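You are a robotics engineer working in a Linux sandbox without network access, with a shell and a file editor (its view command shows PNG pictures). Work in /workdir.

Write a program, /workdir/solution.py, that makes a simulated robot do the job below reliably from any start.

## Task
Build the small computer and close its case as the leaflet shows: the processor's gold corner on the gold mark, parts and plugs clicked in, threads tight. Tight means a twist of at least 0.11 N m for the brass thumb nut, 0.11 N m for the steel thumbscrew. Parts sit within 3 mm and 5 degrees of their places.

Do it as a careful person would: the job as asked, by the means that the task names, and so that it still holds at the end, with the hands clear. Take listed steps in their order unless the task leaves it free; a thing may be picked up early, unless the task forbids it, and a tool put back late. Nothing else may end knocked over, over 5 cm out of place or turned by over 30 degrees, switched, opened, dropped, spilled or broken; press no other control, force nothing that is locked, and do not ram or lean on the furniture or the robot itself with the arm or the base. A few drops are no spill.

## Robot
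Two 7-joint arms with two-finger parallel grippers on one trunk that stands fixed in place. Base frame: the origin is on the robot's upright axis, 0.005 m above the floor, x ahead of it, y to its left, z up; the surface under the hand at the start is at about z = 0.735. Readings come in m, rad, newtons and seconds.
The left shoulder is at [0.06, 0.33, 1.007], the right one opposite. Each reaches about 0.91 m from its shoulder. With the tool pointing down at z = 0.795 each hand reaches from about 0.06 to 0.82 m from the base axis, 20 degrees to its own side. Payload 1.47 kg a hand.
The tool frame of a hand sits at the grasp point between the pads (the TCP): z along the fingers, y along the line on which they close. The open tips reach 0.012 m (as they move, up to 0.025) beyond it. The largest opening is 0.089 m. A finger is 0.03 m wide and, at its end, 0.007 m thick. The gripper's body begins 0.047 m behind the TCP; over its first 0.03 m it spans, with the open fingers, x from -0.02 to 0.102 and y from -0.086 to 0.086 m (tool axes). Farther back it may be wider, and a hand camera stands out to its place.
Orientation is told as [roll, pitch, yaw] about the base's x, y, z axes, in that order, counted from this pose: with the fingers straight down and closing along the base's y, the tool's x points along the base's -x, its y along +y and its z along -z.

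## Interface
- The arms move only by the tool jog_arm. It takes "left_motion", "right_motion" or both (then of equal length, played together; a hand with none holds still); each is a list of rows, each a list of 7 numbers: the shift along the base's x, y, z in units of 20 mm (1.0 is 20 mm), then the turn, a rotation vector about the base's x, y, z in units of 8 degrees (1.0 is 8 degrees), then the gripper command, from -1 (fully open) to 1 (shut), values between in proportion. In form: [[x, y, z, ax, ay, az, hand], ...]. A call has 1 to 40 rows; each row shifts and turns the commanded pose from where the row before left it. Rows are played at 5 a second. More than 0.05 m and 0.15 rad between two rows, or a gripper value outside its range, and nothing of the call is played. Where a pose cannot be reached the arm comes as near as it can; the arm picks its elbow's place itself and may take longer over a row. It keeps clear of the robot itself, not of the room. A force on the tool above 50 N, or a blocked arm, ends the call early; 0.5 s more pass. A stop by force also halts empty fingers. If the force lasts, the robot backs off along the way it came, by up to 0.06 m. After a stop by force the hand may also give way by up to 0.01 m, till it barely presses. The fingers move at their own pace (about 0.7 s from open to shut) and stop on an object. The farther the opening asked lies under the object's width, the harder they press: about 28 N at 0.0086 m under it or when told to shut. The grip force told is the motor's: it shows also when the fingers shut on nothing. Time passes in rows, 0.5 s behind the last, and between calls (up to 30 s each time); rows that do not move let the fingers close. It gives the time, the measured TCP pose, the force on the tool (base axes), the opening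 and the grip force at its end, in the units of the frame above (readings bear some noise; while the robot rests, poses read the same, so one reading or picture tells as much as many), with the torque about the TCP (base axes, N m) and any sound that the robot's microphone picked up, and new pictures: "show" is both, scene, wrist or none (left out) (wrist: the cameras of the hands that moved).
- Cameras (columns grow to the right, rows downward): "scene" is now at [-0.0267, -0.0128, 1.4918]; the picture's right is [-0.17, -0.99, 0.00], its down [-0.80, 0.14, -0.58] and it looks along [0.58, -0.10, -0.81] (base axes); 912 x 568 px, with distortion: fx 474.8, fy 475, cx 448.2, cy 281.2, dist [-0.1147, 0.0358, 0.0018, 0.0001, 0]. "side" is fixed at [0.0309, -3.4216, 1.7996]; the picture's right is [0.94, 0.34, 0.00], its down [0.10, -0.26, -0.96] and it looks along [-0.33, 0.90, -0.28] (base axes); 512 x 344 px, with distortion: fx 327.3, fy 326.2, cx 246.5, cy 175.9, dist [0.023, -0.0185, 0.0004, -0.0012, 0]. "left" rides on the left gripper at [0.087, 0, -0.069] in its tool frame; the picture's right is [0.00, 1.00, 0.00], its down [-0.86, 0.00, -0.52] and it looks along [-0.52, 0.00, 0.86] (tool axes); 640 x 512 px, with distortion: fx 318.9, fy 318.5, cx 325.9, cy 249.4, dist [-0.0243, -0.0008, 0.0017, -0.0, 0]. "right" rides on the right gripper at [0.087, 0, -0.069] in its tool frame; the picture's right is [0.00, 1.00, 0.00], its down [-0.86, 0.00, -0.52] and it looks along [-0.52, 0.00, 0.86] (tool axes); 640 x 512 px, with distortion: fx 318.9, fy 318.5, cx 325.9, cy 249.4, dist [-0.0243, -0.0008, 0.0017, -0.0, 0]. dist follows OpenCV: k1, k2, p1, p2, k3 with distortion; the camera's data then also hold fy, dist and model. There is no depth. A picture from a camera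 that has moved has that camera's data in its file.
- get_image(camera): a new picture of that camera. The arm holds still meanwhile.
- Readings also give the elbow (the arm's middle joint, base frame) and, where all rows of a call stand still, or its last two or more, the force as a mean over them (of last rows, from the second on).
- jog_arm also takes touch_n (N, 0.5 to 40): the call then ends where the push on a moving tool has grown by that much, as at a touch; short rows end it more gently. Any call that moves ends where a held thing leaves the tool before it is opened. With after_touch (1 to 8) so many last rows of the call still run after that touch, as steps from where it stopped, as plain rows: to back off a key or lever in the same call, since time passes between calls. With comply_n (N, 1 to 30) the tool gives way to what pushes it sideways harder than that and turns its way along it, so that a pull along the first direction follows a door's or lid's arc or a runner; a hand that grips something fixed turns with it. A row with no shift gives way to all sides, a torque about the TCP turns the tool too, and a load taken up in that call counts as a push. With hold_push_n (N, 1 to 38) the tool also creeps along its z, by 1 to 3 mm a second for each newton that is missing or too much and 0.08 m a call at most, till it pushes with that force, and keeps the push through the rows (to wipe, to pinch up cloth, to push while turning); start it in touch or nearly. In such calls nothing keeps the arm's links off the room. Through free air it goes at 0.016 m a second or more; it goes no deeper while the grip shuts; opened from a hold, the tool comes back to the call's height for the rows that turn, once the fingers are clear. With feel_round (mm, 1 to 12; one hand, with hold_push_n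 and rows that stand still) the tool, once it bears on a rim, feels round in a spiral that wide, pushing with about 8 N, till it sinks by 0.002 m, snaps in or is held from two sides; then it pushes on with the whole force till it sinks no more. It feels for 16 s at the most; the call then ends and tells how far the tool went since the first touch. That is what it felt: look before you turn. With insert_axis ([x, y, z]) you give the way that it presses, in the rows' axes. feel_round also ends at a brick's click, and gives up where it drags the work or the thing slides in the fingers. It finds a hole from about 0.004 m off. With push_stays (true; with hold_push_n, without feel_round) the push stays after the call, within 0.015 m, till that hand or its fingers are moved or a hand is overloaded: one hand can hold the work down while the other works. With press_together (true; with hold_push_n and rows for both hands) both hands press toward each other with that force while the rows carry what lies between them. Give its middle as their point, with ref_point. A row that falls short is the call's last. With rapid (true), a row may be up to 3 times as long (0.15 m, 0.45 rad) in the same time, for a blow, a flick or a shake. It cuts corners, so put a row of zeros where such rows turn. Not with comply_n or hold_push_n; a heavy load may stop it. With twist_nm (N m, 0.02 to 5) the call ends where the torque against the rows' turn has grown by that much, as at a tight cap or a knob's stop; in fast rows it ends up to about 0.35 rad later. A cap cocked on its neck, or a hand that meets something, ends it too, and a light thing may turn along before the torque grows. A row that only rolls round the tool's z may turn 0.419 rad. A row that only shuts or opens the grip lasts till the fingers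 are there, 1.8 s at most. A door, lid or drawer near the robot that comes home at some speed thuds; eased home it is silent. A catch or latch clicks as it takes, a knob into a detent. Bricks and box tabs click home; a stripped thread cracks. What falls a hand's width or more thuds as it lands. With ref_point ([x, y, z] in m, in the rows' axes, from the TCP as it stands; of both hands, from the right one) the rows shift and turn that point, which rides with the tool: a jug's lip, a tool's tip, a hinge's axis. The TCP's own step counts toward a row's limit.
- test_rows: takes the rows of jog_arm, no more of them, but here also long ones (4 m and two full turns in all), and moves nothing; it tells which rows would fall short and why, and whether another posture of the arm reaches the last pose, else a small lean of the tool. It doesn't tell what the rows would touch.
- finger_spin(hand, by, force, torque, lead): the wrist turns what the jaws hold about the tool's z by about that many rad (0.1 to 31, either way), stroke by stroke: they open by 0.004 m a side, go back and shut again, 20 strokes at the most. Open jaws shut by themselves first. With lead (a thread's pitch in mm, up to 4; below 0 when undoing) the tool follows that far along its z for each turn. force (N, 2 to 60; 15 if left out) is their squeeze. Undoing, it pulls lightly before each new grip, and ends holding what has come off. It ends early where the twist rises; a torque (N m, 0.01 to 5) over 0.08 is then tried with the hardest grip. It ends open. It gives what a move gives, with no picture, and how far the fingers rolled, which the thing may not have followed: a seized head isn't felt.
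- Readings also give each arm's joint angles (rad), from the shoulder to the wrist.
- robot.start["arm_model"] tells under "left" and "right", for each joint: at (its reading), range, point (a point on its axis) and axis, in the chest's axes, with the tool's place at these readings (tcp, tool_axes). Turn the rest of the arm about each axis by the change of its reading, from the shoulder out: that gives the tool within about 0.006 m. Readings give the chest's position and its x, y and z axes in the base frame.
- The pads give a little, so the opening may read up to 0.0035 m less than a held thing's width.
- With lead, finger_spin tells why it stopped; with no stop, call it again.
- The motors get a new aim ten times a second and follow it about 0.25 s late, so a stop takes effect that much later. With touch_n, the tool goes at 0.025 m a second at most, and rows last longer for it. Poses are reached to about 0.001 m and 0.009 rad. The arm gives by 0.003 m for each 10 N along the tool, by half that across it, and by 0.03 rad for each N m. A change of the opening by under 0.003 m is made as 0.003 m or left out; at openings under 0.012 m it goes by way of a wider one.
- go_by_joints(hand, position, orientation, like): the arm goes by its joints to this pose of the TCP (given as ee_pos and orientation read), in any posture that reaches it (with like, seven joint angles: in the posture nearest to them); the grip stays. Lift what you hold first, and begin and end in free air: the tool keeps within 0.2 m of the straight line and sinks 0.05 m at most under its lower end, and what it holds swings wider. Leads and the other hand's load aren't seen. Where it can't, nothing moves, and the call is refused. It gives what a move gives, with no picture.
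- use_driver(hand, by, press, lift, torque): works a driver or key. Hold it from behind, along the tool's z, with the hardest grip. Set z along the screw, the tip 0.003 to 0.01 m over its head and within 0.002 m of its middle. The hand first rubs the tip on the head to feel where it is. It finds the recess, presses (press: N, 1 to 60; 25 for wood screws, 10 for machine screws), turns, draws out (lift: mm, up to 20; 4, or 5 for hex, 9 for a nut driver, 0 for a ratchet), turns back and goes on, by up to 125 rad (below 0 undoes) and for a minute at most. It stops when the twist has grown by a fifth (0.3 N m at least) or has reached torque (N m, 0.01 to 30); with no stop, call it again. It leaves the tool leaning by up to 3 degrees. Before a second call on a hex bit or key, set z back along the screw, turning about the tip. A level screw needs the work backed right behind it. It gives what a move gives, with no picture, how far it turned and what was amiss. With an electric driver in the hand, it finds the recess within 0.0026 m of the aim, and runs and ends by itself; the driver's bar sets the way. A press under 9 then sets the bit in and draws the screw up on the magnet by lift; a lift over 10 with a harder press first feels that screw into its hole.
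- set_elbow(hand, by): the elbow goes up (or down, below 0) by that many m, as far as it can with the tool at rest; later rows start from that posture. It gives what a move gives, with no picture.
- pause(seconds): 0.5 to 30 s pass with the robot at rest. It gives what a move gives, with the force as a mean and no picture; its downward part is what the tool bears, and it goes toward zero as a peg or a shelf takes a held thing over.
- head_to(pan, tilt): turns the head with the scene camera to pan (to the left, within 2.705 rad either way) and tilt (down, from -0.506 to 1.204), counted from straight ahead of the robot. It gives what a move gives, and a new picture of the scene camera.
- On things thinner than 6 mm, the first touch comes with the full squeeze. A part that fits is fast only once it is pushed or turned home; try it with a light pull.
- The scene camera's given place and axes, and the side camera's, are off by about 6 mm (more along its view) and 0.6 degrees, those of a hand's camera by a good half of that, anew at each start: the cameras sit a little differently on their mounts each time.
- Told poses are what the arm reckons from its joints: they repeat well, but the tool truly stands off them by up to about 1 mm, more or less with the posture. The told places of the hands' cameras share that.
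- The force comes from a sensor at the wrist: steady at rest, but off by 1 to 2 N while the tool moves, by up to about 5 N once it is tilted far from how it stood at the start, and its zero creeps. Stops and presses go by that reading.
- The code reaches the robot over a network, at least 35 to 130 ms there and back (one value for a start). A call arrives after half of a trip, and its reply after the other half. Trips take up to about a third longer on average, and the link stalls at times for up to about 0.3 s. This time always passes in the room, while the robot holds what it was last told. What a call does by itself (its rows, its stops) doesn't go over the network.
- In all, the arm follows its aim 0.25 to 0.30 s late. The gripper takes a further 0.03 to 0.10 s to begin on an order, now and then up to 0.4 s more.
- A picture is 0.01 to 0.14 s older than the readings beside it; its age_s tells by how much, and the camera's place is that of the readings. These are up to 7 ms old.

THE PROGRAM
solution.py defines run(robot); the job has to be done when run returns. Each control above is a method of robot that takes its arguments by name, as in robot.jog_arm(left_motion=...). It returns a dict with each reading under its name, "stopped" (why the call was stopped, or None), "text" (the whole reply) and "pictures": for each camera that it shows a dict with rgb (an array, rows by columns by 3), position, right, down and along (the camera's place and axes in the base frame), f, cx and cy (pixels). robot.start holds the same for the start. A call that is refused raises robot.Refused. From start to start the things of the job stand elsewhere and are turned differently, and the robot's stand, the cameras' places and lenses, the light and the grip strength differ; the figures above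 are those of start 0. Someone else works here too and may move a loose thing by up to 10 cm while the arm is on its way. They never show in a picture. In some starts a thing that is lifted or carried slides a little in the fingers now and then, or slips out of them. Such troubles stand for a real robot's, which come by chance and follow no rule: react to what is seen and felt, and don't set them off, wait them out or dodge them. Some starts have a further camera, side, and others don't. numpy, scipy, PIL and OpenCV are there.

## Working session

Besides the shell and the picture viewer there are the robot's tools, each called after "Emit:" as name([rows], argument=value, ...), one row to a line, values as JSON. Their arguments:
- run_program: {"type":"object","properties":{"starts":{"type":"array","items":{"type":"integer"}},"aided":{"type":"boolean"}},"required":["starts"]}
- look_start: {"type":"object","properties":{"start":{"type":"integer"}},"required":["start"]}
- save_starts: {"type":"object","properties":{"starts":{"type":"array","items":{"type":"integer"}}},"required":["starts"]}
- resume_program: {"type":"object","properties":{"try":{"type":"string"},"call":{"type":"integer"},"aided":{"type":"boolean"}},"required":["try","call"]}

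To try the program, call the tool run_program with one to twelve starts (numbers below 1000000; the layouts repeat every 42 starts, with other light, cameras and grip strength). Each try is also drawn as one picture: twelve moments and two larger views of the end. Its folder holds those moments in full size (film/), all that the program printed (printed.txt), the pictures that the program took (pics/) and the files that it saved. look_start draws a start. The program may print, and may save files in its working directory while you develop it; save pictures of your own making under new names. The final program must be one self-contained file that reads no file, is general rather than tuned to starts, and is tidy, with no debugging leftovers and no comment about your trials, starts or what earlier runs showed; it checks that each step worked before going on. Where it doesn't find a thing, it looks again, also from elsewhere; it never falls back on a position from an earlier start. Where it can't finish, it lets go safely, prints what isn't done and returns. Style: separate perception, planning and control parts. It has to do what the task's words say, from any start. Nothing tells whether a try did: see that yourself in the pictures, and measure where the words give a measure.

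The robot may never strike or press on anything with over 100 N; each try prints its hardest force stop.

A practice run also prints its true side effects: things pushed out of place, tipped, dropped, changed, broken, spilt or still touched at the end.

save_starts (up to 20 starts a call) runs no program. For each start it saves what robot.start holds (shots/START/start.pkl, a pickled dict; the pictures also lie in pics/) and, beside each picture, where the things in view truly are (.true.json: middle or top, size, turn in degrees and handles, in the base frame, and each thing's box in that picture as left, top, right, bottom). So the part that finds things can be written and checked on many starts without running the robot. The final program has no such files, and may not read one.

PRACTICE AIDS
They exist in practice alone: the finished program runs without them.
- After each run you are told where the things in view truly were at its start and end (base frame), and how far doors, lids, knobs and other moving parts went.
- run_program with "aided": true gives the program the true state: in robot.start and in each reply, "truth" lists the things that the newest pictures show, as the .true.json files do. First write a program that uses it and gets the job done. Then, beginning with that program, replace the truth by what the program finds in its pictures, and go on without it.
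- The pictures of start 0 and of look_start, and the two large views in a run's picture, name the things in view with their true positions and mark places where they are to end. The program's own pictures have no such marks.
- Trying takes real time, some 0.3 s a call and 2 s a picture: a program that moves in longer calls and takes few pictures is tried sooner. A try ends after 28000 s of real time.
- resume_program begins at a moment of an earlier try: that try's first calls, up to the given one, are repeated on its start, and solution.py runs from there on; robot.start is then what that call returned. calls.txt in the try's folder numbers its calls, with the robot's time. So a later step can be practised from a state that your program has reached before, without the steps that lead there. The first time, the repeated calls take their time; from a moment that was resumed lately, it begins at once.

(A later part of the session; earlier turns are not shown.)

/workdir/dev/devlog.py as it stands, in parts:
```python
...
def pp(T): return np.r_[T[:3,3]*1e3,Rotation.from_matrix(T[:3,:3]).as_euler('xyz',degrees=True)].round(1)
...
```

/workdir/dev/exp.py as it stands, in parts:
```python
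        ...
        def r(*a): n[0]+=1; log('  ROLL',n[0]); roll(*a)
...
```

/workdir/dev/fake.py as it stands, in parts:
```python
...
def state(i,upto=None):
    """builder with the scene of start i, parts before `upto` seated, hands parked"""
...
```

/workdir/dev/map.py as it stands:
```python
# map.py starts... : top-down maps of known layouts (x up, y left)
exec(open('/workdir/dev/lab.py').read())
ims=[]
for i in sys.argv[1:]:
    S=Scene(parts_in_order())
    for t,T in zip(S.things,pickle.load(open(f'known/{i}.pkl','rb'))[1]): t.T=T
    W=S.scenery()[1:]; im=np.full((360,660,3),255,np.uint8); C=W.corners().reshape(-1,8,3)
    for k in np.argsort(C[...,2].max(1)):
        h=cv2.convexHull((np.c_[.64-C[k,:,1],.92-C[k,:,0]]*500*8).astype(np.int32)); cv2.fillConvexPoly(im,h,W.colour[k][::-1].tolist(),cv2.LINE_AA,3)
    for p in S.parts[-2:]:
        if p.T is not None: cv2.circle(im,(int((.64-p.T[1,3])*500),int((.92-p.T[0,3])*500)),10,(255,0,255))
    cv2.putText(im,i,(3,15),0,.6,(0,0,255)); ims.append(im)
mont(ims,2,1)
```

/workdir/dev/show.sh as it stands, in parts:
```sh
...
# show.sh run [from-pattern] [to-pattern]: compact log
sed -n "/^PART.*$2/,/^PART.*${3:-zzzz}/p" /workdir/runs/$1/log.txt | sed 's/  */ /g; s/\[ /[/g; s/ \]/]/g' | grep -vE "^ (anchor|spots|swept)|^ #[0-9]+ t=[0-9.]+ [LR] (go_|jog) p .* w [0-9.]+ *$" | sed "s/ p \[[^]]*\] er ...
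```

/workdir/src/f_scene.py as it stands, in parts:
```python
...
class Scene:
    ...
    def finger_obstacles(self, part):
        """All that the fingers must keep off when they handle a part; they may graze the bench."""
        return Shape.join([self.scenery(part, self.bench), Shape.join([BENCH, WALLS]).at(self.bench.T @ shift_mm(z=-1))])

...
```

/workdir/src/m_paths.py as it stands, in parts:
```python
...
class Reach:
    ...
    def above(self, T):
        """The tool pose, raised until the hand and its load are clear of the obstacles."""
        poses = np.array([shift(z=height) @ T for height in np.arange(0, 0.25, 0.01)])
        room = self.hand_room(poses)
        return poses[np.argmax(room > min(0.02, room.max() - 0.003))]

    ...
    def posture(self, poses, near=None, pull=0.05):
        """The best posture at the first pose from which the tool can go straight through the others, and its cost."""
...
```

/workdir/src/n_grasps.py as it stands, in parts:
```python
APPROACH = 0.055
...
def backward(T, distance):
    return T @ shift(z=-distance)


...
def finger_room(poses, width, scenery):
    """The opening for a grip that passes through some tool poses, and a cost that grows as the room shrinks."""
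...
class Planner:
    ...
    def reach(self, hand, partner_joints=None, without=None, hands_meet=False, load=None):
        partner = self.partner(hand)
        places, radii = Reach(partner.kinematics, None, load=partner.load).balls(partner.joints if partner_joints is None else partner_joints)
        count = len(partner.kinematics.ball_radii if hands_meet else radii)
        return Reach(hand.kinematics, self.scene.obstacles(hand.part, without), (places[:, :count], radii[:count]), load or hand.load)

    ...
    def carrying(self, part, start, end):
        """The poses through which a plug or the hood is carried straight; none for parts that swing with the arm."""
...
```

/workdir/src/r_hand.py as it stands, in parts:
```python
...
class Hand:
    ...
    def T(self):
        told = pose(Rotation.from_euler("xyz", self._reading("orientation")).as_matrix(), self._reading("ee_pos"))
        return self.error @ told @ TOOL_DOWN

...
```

```bash
cd /workdir && f(){ sed -n "/PART $2/,\$p" runs/016_start$1/log.txt | sed -n '/  seat/,$p' | sed 's/  */ /g; s/ t=[0-9.]*//; s/jog //' ; }; f 20 power | head -32 | cut -c1-130; echo; sed -n "/hand over/,\$p" runs/016_start14/log.txt | sed 's/  */ /g; s/ t=[0-9.]*//; s/jog //' | head -20 | cut -c1-150; cat dev/views.py dev/fits.py
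```

```text
 seat cost 0.05 open 28.5 [ 529.6 -93.7 791.6 180. -0.2 -177. ]
 #139 R go_ p [ 560.7 -225.7 1077.4] err [ 0.6 -0.4 0.6] F [ 0.5 0.1 -0.9] w 40.9 
 #140 R go_ p [ 501.2 -325.6 952. ] err [-0.1 -0.4 0.3] F [ 0. 0.5 -0.9] w 40.9 
 #141 R go_ p [ 399.9 -430.1 1130.2] err [-0.1 -0.1 0.2] F [ 0. 0.4 -0.9] w 40.9 
 #142 L {'touch_n': 7} p [529.6 -94.5 809.2] err [ 0. -0.8 0.2] F [-0.1 -3.2 0.3] w 10.9 
 #143 R p [ 400. -429.4 1129.7] err [ 0. 0.6 -0.3] F [ 0.2 0.5 -1.1] w 0.0 
 #144 R go_ p [ 555.6 -238.5 946.3] err [-0.4 -0.7 -0.2] F [ 0.3 0.8 -1.4] w 0.0 
 anchor 0.54 1602 [-0.19 0.16 0.29 0.05 -0.01 0.04] 0.55 1153 [-0.46 0.45 0.21 0.07 0.03 -0.08]
 follow power plug near 0.40 far 0.41 c 0.42 n 285 moved [ 0.66 0.15 -1.08 1.04 2.34 -0.18]
 over seat [-1.22 -0.79 18.17 -1.21 2.13 0.08]
 #147 L p [529.6 -95.1 803. ] err [ 0.1 -1.1 1.1] F [-0.3 -2.8 1.2] w 10.9 
 #148 L {'touch_n': 3} p [529.5 -95.5 799.5] err [-0. -1.5 13.1] F [-0.4 -2.5 1.4] w 10.9 stopped in row 6 (left hand): TOUCH 
 down? [-0.05 -1.69 9.01 -0.3 -0.05 -0.08]
 #149 L p [529.1 -94.6 798.4] err [ 0.4 -1.4 1.7] F [ 0.7 -5. 2.9] w 10.9 
 wiggled 0.6 [-0.44 -0.5 7.91 0.1 0. 0.05]
 #150 L p [529.8 -93.5 798.5] err [0.7 1.1 0.1] F [-0.2 -2.6 1.7] w 10.9 
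 #151 L {'touch_n': 3} p [529.3 -94.7 798.8] err [ 0.2 -0.1 11.4] F [-0.3 -2.5 1.7] w 10.9 stopped in row 4 (left hand): TOUCH 
 down? [-0.17 -0.62 8.32 0.1 -0.11 -0.06]
 #152 L p [529.3 -94.6 797.9] err [ 1. -0.8 1.9] F [ 0.2 -3.9 3.2] w 10.9 
 wiggled 0.6 [-0.24 -0.44 7.41 0.22 0. -0.06]
 #153 L p [529.6 -94.1 798.4] err [0.3 0.5 0.5] F [-0.2 -2.9 1.8] w 10.9 
 #154 L {'touch_n': 3} p [529.7 -94.3 799.2] err [ 0.4 0.3 12.2] F [-0.2 -2.6 1.5] w 10.9 stopped in row 2 (left hand): TOUCH 
 down? [ 0.1 -0.17 8.7 0.22 0.12 -0.17]
 #155 L p [529. -94.6 798.3] err [ 0.5 -0.8 1.9] F [ 1. -4.4 2.3] w 10.9 
 wiggled 0.6 [-0.43 -0.57 7.82 -0.01 -0.17 0.1 ]
 #156 L p [528.6 -94.4 798.5] err [-0.4 0.2 0.2] F [ 0. -2.9 1.9] w 10.9 
 #157 L {'touch_n': 3} p [529. -94.7 798.4] err [-0. -0.1 11.1] F [-0.1 -2.7 1.7] w 10.9 stopped in row 5 (left hand): TOUCH 
 down? [-0.36 -0.59 7.93 0.1 -0.28 0.05]
 #158 L p [529.1 -94.5 797.8] err [ 0.9 -0.7 2.2] F [ 2.1 -3.6 3.3] w 10.9 
 wiggled 0.6 [-0.4 -0.58 7.31 -0.18 -0.05 0.21]
 #159 L p [529.1 -94.4 798.5] err [0.1 0.2 0.7] F [ 1.1 -2.9 1.4] w 10.9 
 down? [-0.51 -0.52 8. -0.24 0.12 0.1 ]

 hand over 1 cost 3.59 + 0.00 [ 510.1 -181.9 830.9 -178.3 -35.4 74.5] [ 512.4 -132.3 837.1 125. -0. -14.4]
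 #91 R {'touch_n': 7} p [ 509.6 -182.1 831.3] err [-0.5 -0.2 0.4] F [ 0.8 0.4 -0.3] w 16.0 
 #92 L p [ 399.6 340.1 1130.3] err [-0.4 0.1 0.3] F [-0.2 0.2 0. ] w 26.0 
 #93 L go_ p [513.4 -45. 896.9] err [-0. 0.3 -0.1] F [-0.2 -0.1 0.1] w 26.0 
 #94 L p [ 498.1 -105.2 854.9] err [-0.1 -0.4 1. ] F [0. 0.1 0.1] w 26.0 
 follow data plug near 0.64 far 0.54 c 0.42 n 102 moved [ 2.37 -1.77 0.13 -0.59 -0.84 -1.19]
 #96 L p [ 501.5 -105.9 853.2] err [ 0.3 -0. -0.1] F [0.2 0.1 0.1] w 26.0 
 #97 L {'touch_n': 6} p [ 514.7 -133.6 837.1] err [ 0.2 0.4 -0.2] F [0. 0. 0.3] w 26.0 
 #98 L p [ 514.7 -133.7 837.2] err [ 0.2 0.3 -0.1] F [-0.2 0. 0.6] w 8.8 
 #99 R p [ 509.6 -181.8 831. ] err [-0.5 0.1 0.1] F [ 0.6 0.6 -0.1] w 28.0 
 #100 R p [ 495.6 -244.4 920.1] err [-0.6 -0.3 -0.5] F [ 0.2 1.1 -0.2] w 28.0 
 seat cost 0.04 open 26.2 [ 513.9 -102.7 806.3 -180. -0. -14.4]
 #101 R go_ p [ 399.5 -429.7 1130. ] err [-0.5 0.3 -0. ] F [ 0.4 -0.1 0. ] w 28.0 
 #102 L {'touch_n': 7} p [ 514. -120. 835.5] err [ 0.1 -17.3 11.8] F [ 1.6 -1.6 0.1] w 8.4 stopped in row 6 (left hand): TOUCH 
FAILED <run_path>.Failed: the left hand was stopped on its way
 seat cost 0.04 open 26.2 [ 513.9 -102.7 806.3 -180. -0. -14.4]
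 #103 L {'touch_n': 7} p [ 511.4 -114.3 831.4] err [ -2.5 -11.6 7.7] F [ 1.4 -2.4 0.5] w 8.4 stopped in row 4 (left hand): TOUCH 
FAILED <run_path>.Failed: the left hand was stopped on its way
GAVE UP Traceback (most recent call last):
 File "solution.py", line 2164, in run
# views.py run n1 n2 ... [cols=] [w=]: saved views, upright
exec(open('/workdir/dev/lab.py').read())
o=dict(cols=3,w=420); o.update({a.split('=')[0]:int(a.split('=')[1]) for a in sys.argv if '=' in a}); ims=[]
for a in sys.argv[1:]:
    if 'start' in a: run=a
    elif '=' not in a:
        for f in sorted(glob.glob(f'runs/{run}/v_{int(a):03d}_*' if a.isdigit() else f'runs/{run}/v_*{a}*')):
            v=load_view(f); im=upright(v,cv2.resize(gam(v.rgb[:,:,::-1]),None,fx=o['w']/640,fy=o['w']/640,interpolation=cv2.INTER_AREA)); cv2.putText(im,v.name[:9],(3,14),0,.5,(0,255,255)); ims.append(im)
mont(ims,o['cols'],1)
# usage: fits.py run n1 n2 ... [size=..] [cols=..] ; overlays of noted fits
exec(open('/workdir/dev/lab.py').read())
def load_fit(run,n):
    d=pickle.load(open(sorted(glob.glob(f'/workdir/runs/{run}/f_{int(n):03d}_*.pkl'))[0],'rb')); S=Scene(parts_in_order())
    for t,T in zip(S.things,d['things']): t.T=T
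    p=[p for p in S.things if p.name==d['part']][0]; V=[]
    for k,T in d['views']:
        v=load_view(glob.glob(f'/workdir/runs/{run}/v_{k:03d}_*.pkl')[0]); v.told=T; V.append(v)
    return S,p,V,d
if __name__=='__main__' and sys.argv[0].endswith('fits.py'):
    o=dict(size=300,cols=4,pad=25,dots=1); o.update({a.split('=')[0]:int(a.split('=')[1]) for a in sys.argv if '=' in a}); ims=[]
    for a in sys.argv[1:]:
        if 'start' in a: run=a
        elif '=' not in a:
          for n in ([a] if a.isdigit() else sorted({int(os.path.basename(f).split('_')[1]) for f in glob.glob(f'/workdir/runs/{run}/f_*{a}*.pkl')})):
            S,p,V,d=load_fit(run,n)
            for v in V:
                px=v.project(p.bounds.at(d['T']).corners()); lo=np.maximum(px.min(0)-o['pad'],0).astype(int); hi=np.minimum(px.max(0)+o['pad'],(640,512)).astype(int)
                ims.append(overlay(v,p.shape.at(d['T']),S.scenery(p),crop=(*lo,*hi),size=o['size'],dots=o['dots']))
    mont(ims,o['cols'],1)
```

```bash
cd /workdir && ls runs/016_start20/f_*power* runs/016_start15/f_*power* runs/016_start12/f_*power* | tr '\n' ' '; python3 dev/fits.py 016_start20 146 016_start15 195 size=450 cols=2 pad=45 dots=0
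```

```text
runs/016_start12/f_273_power-plug.pkl runs/016_start12/f_278_power-plug.pkl runs/016_start12/f_286_power-plug.pkl runs/016_start12/f_300_power-plug.pkl runs/016_start12/f_342_power-plug.pkl runs/016_start12/f_358_power-plug.pkl runs/016_start15/f_172_power-plug.pkl runs/016_start15/f_177_power-plug.pkl runs/016_start15/f_183_power-plug.pkl runs/016_start15/f_195_power-plug.pkl runs/016_start15/f_232_power-plug.pkl runs/016_start15/f_250_power-plug.pkl runs/016_start20/f_122_power-plug.pkl runs/016_start20/f_127_power-plug.pkl runs/016_start20/f_133_power-plug.pkl runs/016_start20/f_146_power-plug.pkl runs/016_start20/f_171_power-plug.pkl 
```

View /tmp/m.png

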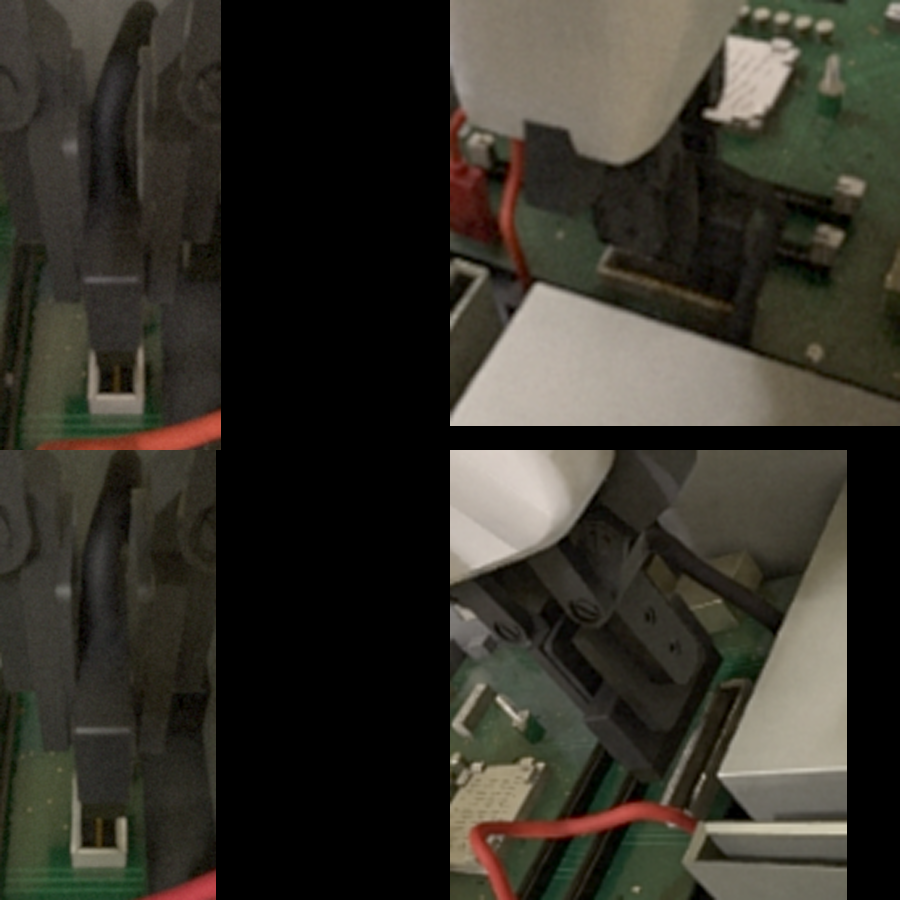

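```bash
cd /workdir && f(){ sed -n "/PART $2/,\$p" runs/016_start$1/log.txt | sed -n "/$3/,\$p" | sed 's/  */ /g; s/ t=[0-9.]*//; s/jog //' ; }; f 15 power '#229' | grep -vE "jog|go_|#.. L p|#... L p" | cut -c1-130; for i in 20 12 18; do echo == $i; f $i power "  seat" | grep -E "follow|over seat|wiggled|pressed|FAIL" | sed -E 's/(wiggled [0-9.]* \[ ?[^ ]* [^ ]* [^ ]*).*/\1/; s/over floor.*//; s/wiggled/w/' | tr '\n' ' '; echo; done; python3 dev/fits.py 016_start15 232 250 016_start18 236 016_start12 358 size=330 cols=4 pad=30 dots=1
```

```text
 #229 L {'touch_n': 7} p [580.6 -82.3 793.8] err [ 0.4 0.2 -0.5] F [ 0.1 -1.2 -0.2] w 29.1 
 #230 L {'touch_n': 4} p [580.5 -82.4 854. ] err [ 0.3 0.2 -0.3] F [-0.4 -0.3 -0.4] w 28.8 
 anchor 0.53 1877 [ 0.21 -0.18 -0.16 0.09 0.18 0.2 ] 0.61 1981 [-0.24 0.28 -0.25 0.03 0.01 -0.01]
 follow power plug near 0.31 far 0.33 c 0.52 n 266 moved [ 0.22 -0.95 -0.3 0.83 0.01 -0.04]
 RESULT power plug [ 0.1 -0.7 -0.3 0.8 -0.1 -0. ]
 #240 L {'touch_n': 3} p [582.9 -81.6 804. ] err [-0.1 0. -0.2] F [-0.4 -0.2 -0.3] w 0.0 
 top at [-0.07 -0.06 3.24 -0.01 -0.11 0.11]
 pressed 7 [-0.1 0.5 0.2] sank 5.5 over floor 1.5 False
 pressed 7 [-0.2 0.5 0.4] sank 6.3 over floor -4.8 False
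FAILED <run_path>.Failed: it is not fast in its seat
 pick right 0 cost 0.93 width 10.6 open 28.5 [ 599.5 -80.1 792.2 179.2 0.1 -170.3]
 #245 R p [ 400.1 -430.1 1130.3] err [ 0.1 -0.1 0.3] F [ 0. -0.5 0.2] w 28.8 
 #249 R p [599. -80.4 847.2] err [-0.5 0.5 -0. ] F [-0.3 -0.8 0. ] w 28.8 
 follow power plug near 0.45 far 0.44 c 0.32 n 148 moved [-0.84 -0.92 0. 0. -0. 1.48]
 #251 R p [579. -85.4 821.5] err [0. 0. 0.6] F [ 0.1 -0.2 0.6] w 28.8 
 #252 R {'touch_n': 6} p [591.6 -80.6 803.4] err [-7.1 0.5 11.2] F [0.5 1.4 0.6] w 28.8 stopped in row 8 (right hand): TOUCH 
 #253 R p [567.3 -90.5 836.4] err [-0.4 -2.6 -0.8] F [ 0.1 -0.4 0.3] w 28.8 
FAILED <run_path>.Failed: the fingers met something
GAVE UP Traceback (most recent call last):
 File "solution.py", line 2164, in run
 try: persist(B.install,part)
 ~~~~~~~^^^^^^^^^^^^^^^^
 File "solution.py", line 2104, in persist
 return skill(*arguments)
 File "solution.py", line 2081, in install
 hand = next((hand for hand in self.hands if hand.part), None) or self.pick(part, costs)
 ~~~~~~~~~^^^^^^^^^^^^^
 File "solution.py", line 1887, in pick
 self.grasp(stance, part)
 ~~~~~~~~~~^^^^^^^^^^^^^^
 File "solution.py", line 1860, in grasp
 raise Failed("the fingers met something")
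<run_path>.Failed: the fingers met something

 #254 R p [566.8 -89.5 877. ] err [-0.9 -1.6 -0.2] F [ 0.2 -0.6 -0.1] w 28.8 
END cpu 60.812730928
== 20
 follow power plug near 0.40 far 0.41 c 0.42 n 285 moved [ 0.66 0.15 -1.08 1.04 2.34 -0.18]  over seat [-1.22 -0.79 18.17 -1.21 2.13 0.08]  w 0.6 [-0.44 -0.5 7.91  w 0.6 [-0.24 -0.44 7.41  w 0.6 [-0.43 -0.57 7.82  w 0.6 [-0.4 -0.58 7.31  w 1.2 [-0.36 -0.56 7.31  w 1.8000000000000003 [-0.4 -0.65 7.31  w 2.6000000000000005 [-0.4 -0.66 7.41 FAILED <run_path>.Failed: it did not go into its seat  follow power plug near 0.48 far 0.48 c 0.43 n 291 moved [-0.35 0.02 0.32 0.2 0.23 0.08]  over seat [-1.81 1.03 13.99 -0.17 1.05 0.24]  w 0.6 [ 0.46 -0.12 7.49  w 1.2 [ 0.39 -0.34 7.29  pressed 7 [ 1.2 -1.2 5. ] sank 0.7   pressed 12 [ 0.6 -0.7 10.5] sank 1.4   w 1.8000000000000003 [ 0.36 -0.31 6.7  pressed 7 [ 1.5 -1.2 4.4] sank 0.7   pressed 12 [-1.1 0.2 11.3] sank 1.1   w 2.6000000000000005 [ 0.56 -0.31 6.4 FAILED <run_path>.Failed: it did not go into its seat 
== 12
 follow power plug near 0.56 far 0.55 c 0.69 n 315 moved [-0.95 0.32 0.66 1.19 0.78 0.16]  over seat [ 0. -0.24 16.82 -1.05 0.58 -0.09]  w 0.6 [-2.16 0.52 6.65  pressed 7 [-0.3 -1.3 5.7] sank 0.3   pressed 12 [ 0.3 -0.5 11.4] sank 0.1   pressed 17 [ 0.4 -0.7 16.5] sank 0.0   pressed 22 [ 0.5 0.7 21.7] sank 0.0   w 0.6 [-2.79 0.58 6.58  pressed 7 [1. 0.2 5.4] sank 0.4   pressed 12 [-0.9 0.5 13. ] sank 0.1   pressed 17 [ 1.3 -0.6 16. ] sank 0.0   pressed 22 [-0.8 0.4 21.9] sank 0.0   w 1.2 [-2.32 0.47 6.47  pressed 7 [ 1.5 -1.3 4. ] sank 0.3   pressed 12 [ 0.6 0.3 12.3] sank -0.0   pressed 17 [ 0.3 -0.5 16.2] sank 0.2   pressed 22 [-1. 0.7 23.1] sank 0.1   w 1.8000000000000003 [-0.55 -0.29 7.19  pressed 7 [-1.1 1.2 7.9] sank 0.3   pressed 12 [-0.7 1.2 11.5] sank 0.1   pressed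 17 [-1.1 0.8 17.6] sank 0.0   pressed 22 [-1.2 -0.5 21.3] sank 0.8   w 2.6000000000000005 [-0.47 -0.57 6.28 FAILED <run_path>.Failed: it did not go into its seat  follow power plug near 0.43 far 0.42 c 0.73 n 322 moved [-0.61 -0.44 -0.09 0.11 0.13 -0.6 ]  over seat [ 0.15 0.93 14.71 0.28 0.85 0.83]  pressed 7 [ 1. -1.8 5. ] sank 0.9   pressed 12 [ 1.1 -1.6 9.6] sank 1.0   pressed 7 [-1.8 1.4 7.8] sank 0.0   pressed 12 [-0.3 0.5 11.5] sank 0.4   pressed 17 [ 0.8 -0.7 15.3] sank 1.0   pressed 22 [ 0.5 -0.5 20.4] sank 0.9   pressed 27 [ 2.9 -2.3 20.2] sank 3.5   follow power plug near 0.57 far 0.61 c 0.68 n 254 moved [-0.35 -0.38 -0.6 2.29 0.21 0.95] 
== 18
 follow power plug near 0.48 far 0.54 c 0.60 n 277 moved [-0.28 1.26 1.07 0.77 0.79 -0.46]  over seat [ 0.83 -2.48 16.75 -0.39 0.72 0.35]  w 0.6 [-0.45 -0.13 6.91  w 0.6 [-0.52 -0.19 7.01  w 0.6 [-0.66 0.19 7.22  w 0.6 [-0.9 0.07 7.22  w 1.2 [-0.48 0.03 7.01  w 1.2 [-0.72 -0.04 7.11  pressed 7 [ 1.3 -1.8 5. ] sank 1.1   pressed 12 [ 0.9 -0.3 10.1] sank 0.9   pressed 17 [ 1.1 -1.6 14.9] sank 1.1   pressed 7 [ 1. -2. 5.5] sank -0.0   pressed 12 [-0.8 1.5 12.5] sank 0.0   pressed 17 [ 0.4 -0.9 15.8] sank 0.1   pressed 22 [ 0.2 -0.3 20.2] sank 0.8   pressed 27 [ 3.4 -3. 21.9] sank 3.2   follow power plug near 0.53 far 0.63 c 0.66 n 259 moved [-0.72 -0.63 0.01 1.3 -0.76 -0.05] 
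```

View /tmp/m.png

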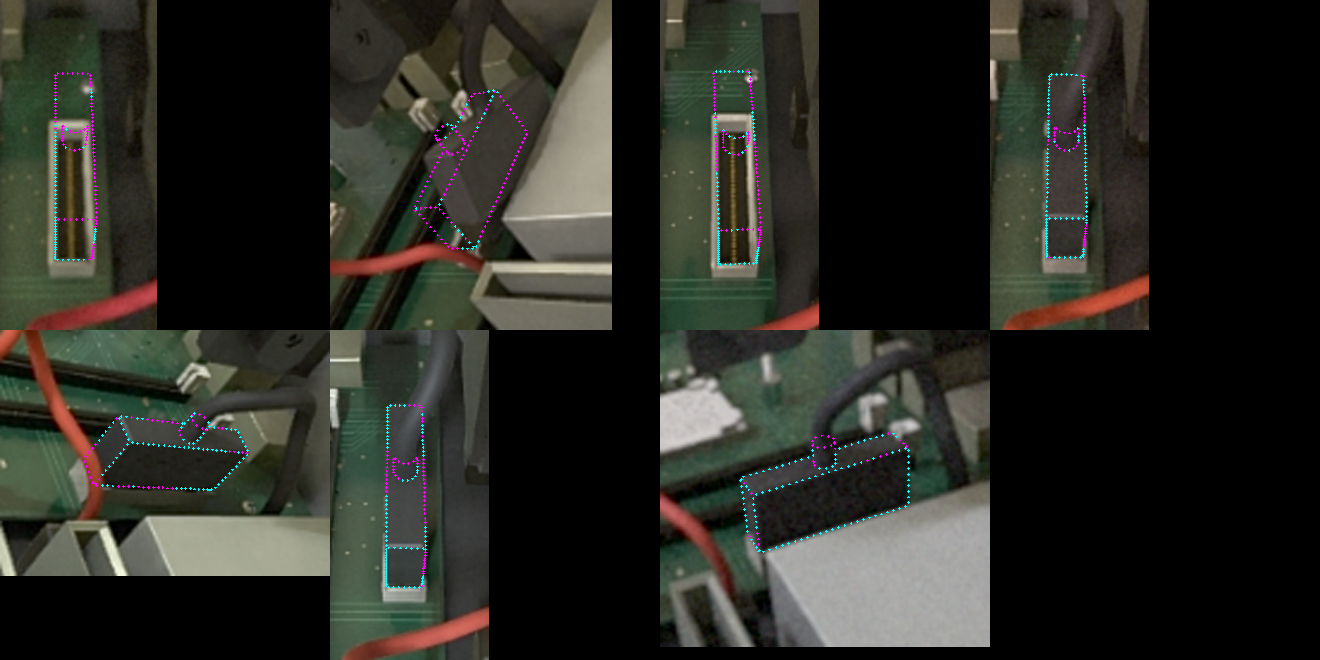

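```bash
cd /workdir && cat dev/t_grips.py | head -8; cat > /tmp/t1.py <<'E'
exec(open('/workdir/dev/lab.py').read()); exec(open('/workdir/dev/fake.py').read())
log=lambda *a:None; log_call=lambda *a:None
for i in range(22):
  o='%2d'%i
  for name in('data plug','power plug'):
    B,S,P,p=state(i,name); h=B.hands[1]; L=B.hands[0]
    if name[0]=='d': o+=' case %s'%pp(S.case.T)[[0,1,5]].round()
    carried=P.carrying(p,p.T,S.case.T@p.meeting); sc=S.finger_obstacles(p); o+=' |'
    for g in p.spare_grips:
        T,*later=(x@g.T for x in (p.T,*carried)); r=P.reach(h,P.parked[L],p)
        o+=' room %.1f post %.1f/%.1f'%(finger_room([T,backward(T,.02),backward(T,APPROACH),*later],g.width,sc)[1],r.posture([r.above(backward(T,APPROACH)),T])[1],r.posture([r.above(backward(T,APPROACH)),T,*later])[1])
  print(o)
E
python3 /tmp/t1.py; python3 dev/map.py 12 13 14 15 16 17 18 19 20 21
```

```text
exec(open('/workdir/dev/lab.py').read())
def worst(A,B):
    r=sorted((A[[i]].clearance(B[[j]]),i,j) for i in range(len(A)) for j in range(len(B)) if A.hard[i] and B.hard[j] and np.linalg.norm(A.centre[i]-B.centre[j])<A.radius[i]+B.radius[j]+.01)
    return [(round(c*1e3,1),i,j) for c,i,j in r[:3]]
if sys.argv[0].endswith('t_grips.py'):
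  for p in parts_in_order():
    if any(a in p.name for a in sys.argv[1:]):
        G=[*p.grips,*p.spare_grips]
 0 case [551. -60. -14.] | room 2.4 post 0.0/0.4 room inf post 0.0/0.4 | room 2.1 post 0.1/0.4 room inf post 0.1/0.3
 1 case [ 516. -107.  -10.] | room 2.4 post 0.1/0.5 room inf post 0.2/0.5 | room 2.1 post 0.1/0.4 room inf post 0.1/0.3
 2 case [634. -86.   6.] | room 2.4 post 0.0/0.2 room inf post 0.0/0.2 | room inf post 0.4/0.6 room inf post 0.1/0.2
 3 case [489.  34.   6.] | room 2.4 post 0.0/0.3 room 2.4 post 0.0/0.3 | room 2.1 post 0.1/0.4 room inf post 0.1/0.2
 4 case [569.  20.  14.] | room 2.4 post 0.0/0.2 room inf post 0.0/0.2 | room 2.1 post 0.2/0.6 room inf post 0.1/0.2
 5 case [621. -40.  -8.] | room 2.4 post 0.0/0.3 room 2.4 post 0.0/0.3 | room 2.1 post 0.1/0.4 room inf post 0.1/0.2
 6 case [512. -40. -11.] | room 2.4 post 0.1/0.4 room inf post 0.0/0.4 | room 2.1 post 0.1/0.4 room inf post 0.1/0.3
 7 case [542. -22.   8.] | room 2.4 post 0.0/0.2 room inf post 0.0/0.2 | room 2.1 post 0.1/0.5 room inf post 0.1/0.2
 8 case [639. -10. -14.] | room 2.4 post 0.0/0.3 room 4.4 post 0.0/0.3 | room 2.1 post 0.1/0.3 room inf post 0.1/0.2
 9 case [530. -61.  10.] | room 2.4 post 0.0/0.2 room 2.4 post 0.0/0.2 | room 4.4 post 0.2/0.3 room inf post 0.1/0.2
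10 case [556. -24.  12.] | room 2.4 post 0.0/0.2 room inf post 0.0/0.2 | room 2.1 post 0.2/0.4 room inf post 0.1/0.2
11 case [557.  -1.  -8.] | room 2.4 post 0.0/0.3 room 2.4 post 0.0/0.3 | room 2.1 post 0.1/0.3 room inf post 0.1/0.3
12 case [550. -15.  -9.] | room 2.4 post 0.0/0.4 room 2.4 post 0.0/0.4 | room 2.1 post 0.1/0.3 room inf post 0.1/0.3
13 case [524.  59.  12.] | room 2.4 post 0.0/0.3 room inf post 0.0/0.3 | room inf post 0.1/0.4 room inf post 0.1/0.2
14 case [594. -72. -14.] | room 2.4 post 0.0/0.3 room inf post 0.0/0.3 | room 2.1 post 0.1/0.3 room inf post 0.1/0.3
15 case [573. -34.  10.] | room 2.4 post 0.0/0.2 room inf post 0.0/0.2 | room 2.1 post 0.2/0.4 room inf post 0.1/0.2
16 case [490. -16.  -8.] | room 2.4 post 0.1/0.5 room 2.4 post 0.1/0.5 | room inf post 0.1/0.4 room inf post 0.1/0.3
17 case [453. -14.   2.] | room 2.4 post 0.2/0.5 room inf post 0.1/0.5 | room inf post 0.1/0.4 room inf post 0.1/0.3
18 case [534. -79.  -9.] | room 2.4 post 0.0/0.4 room 2.4 post 0.0/0.4 | room 2.1 post 0.1/0.4 room inf post 0.1/0.3
19 case [438. -63.  -0.] | room 2.4 post 0.1/0.5 room inf post 0.1/0.6 | room 2.1 post 0.1/0.5 room inf post 0.1/0.3
20 case [509. -46.   3.] | room 2.4 post 0.0/0.3 room inf post 0.0/0.3 | room 2.1 post 0.1/0.4 room inf post 0.1/0.2
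21 case [588.   1.  12.] | room 2.4 post 0.0/0.2 room inf post 0.0/0.2 | room inf post 0.2/0.6 room inf post 0.1/0.2
```

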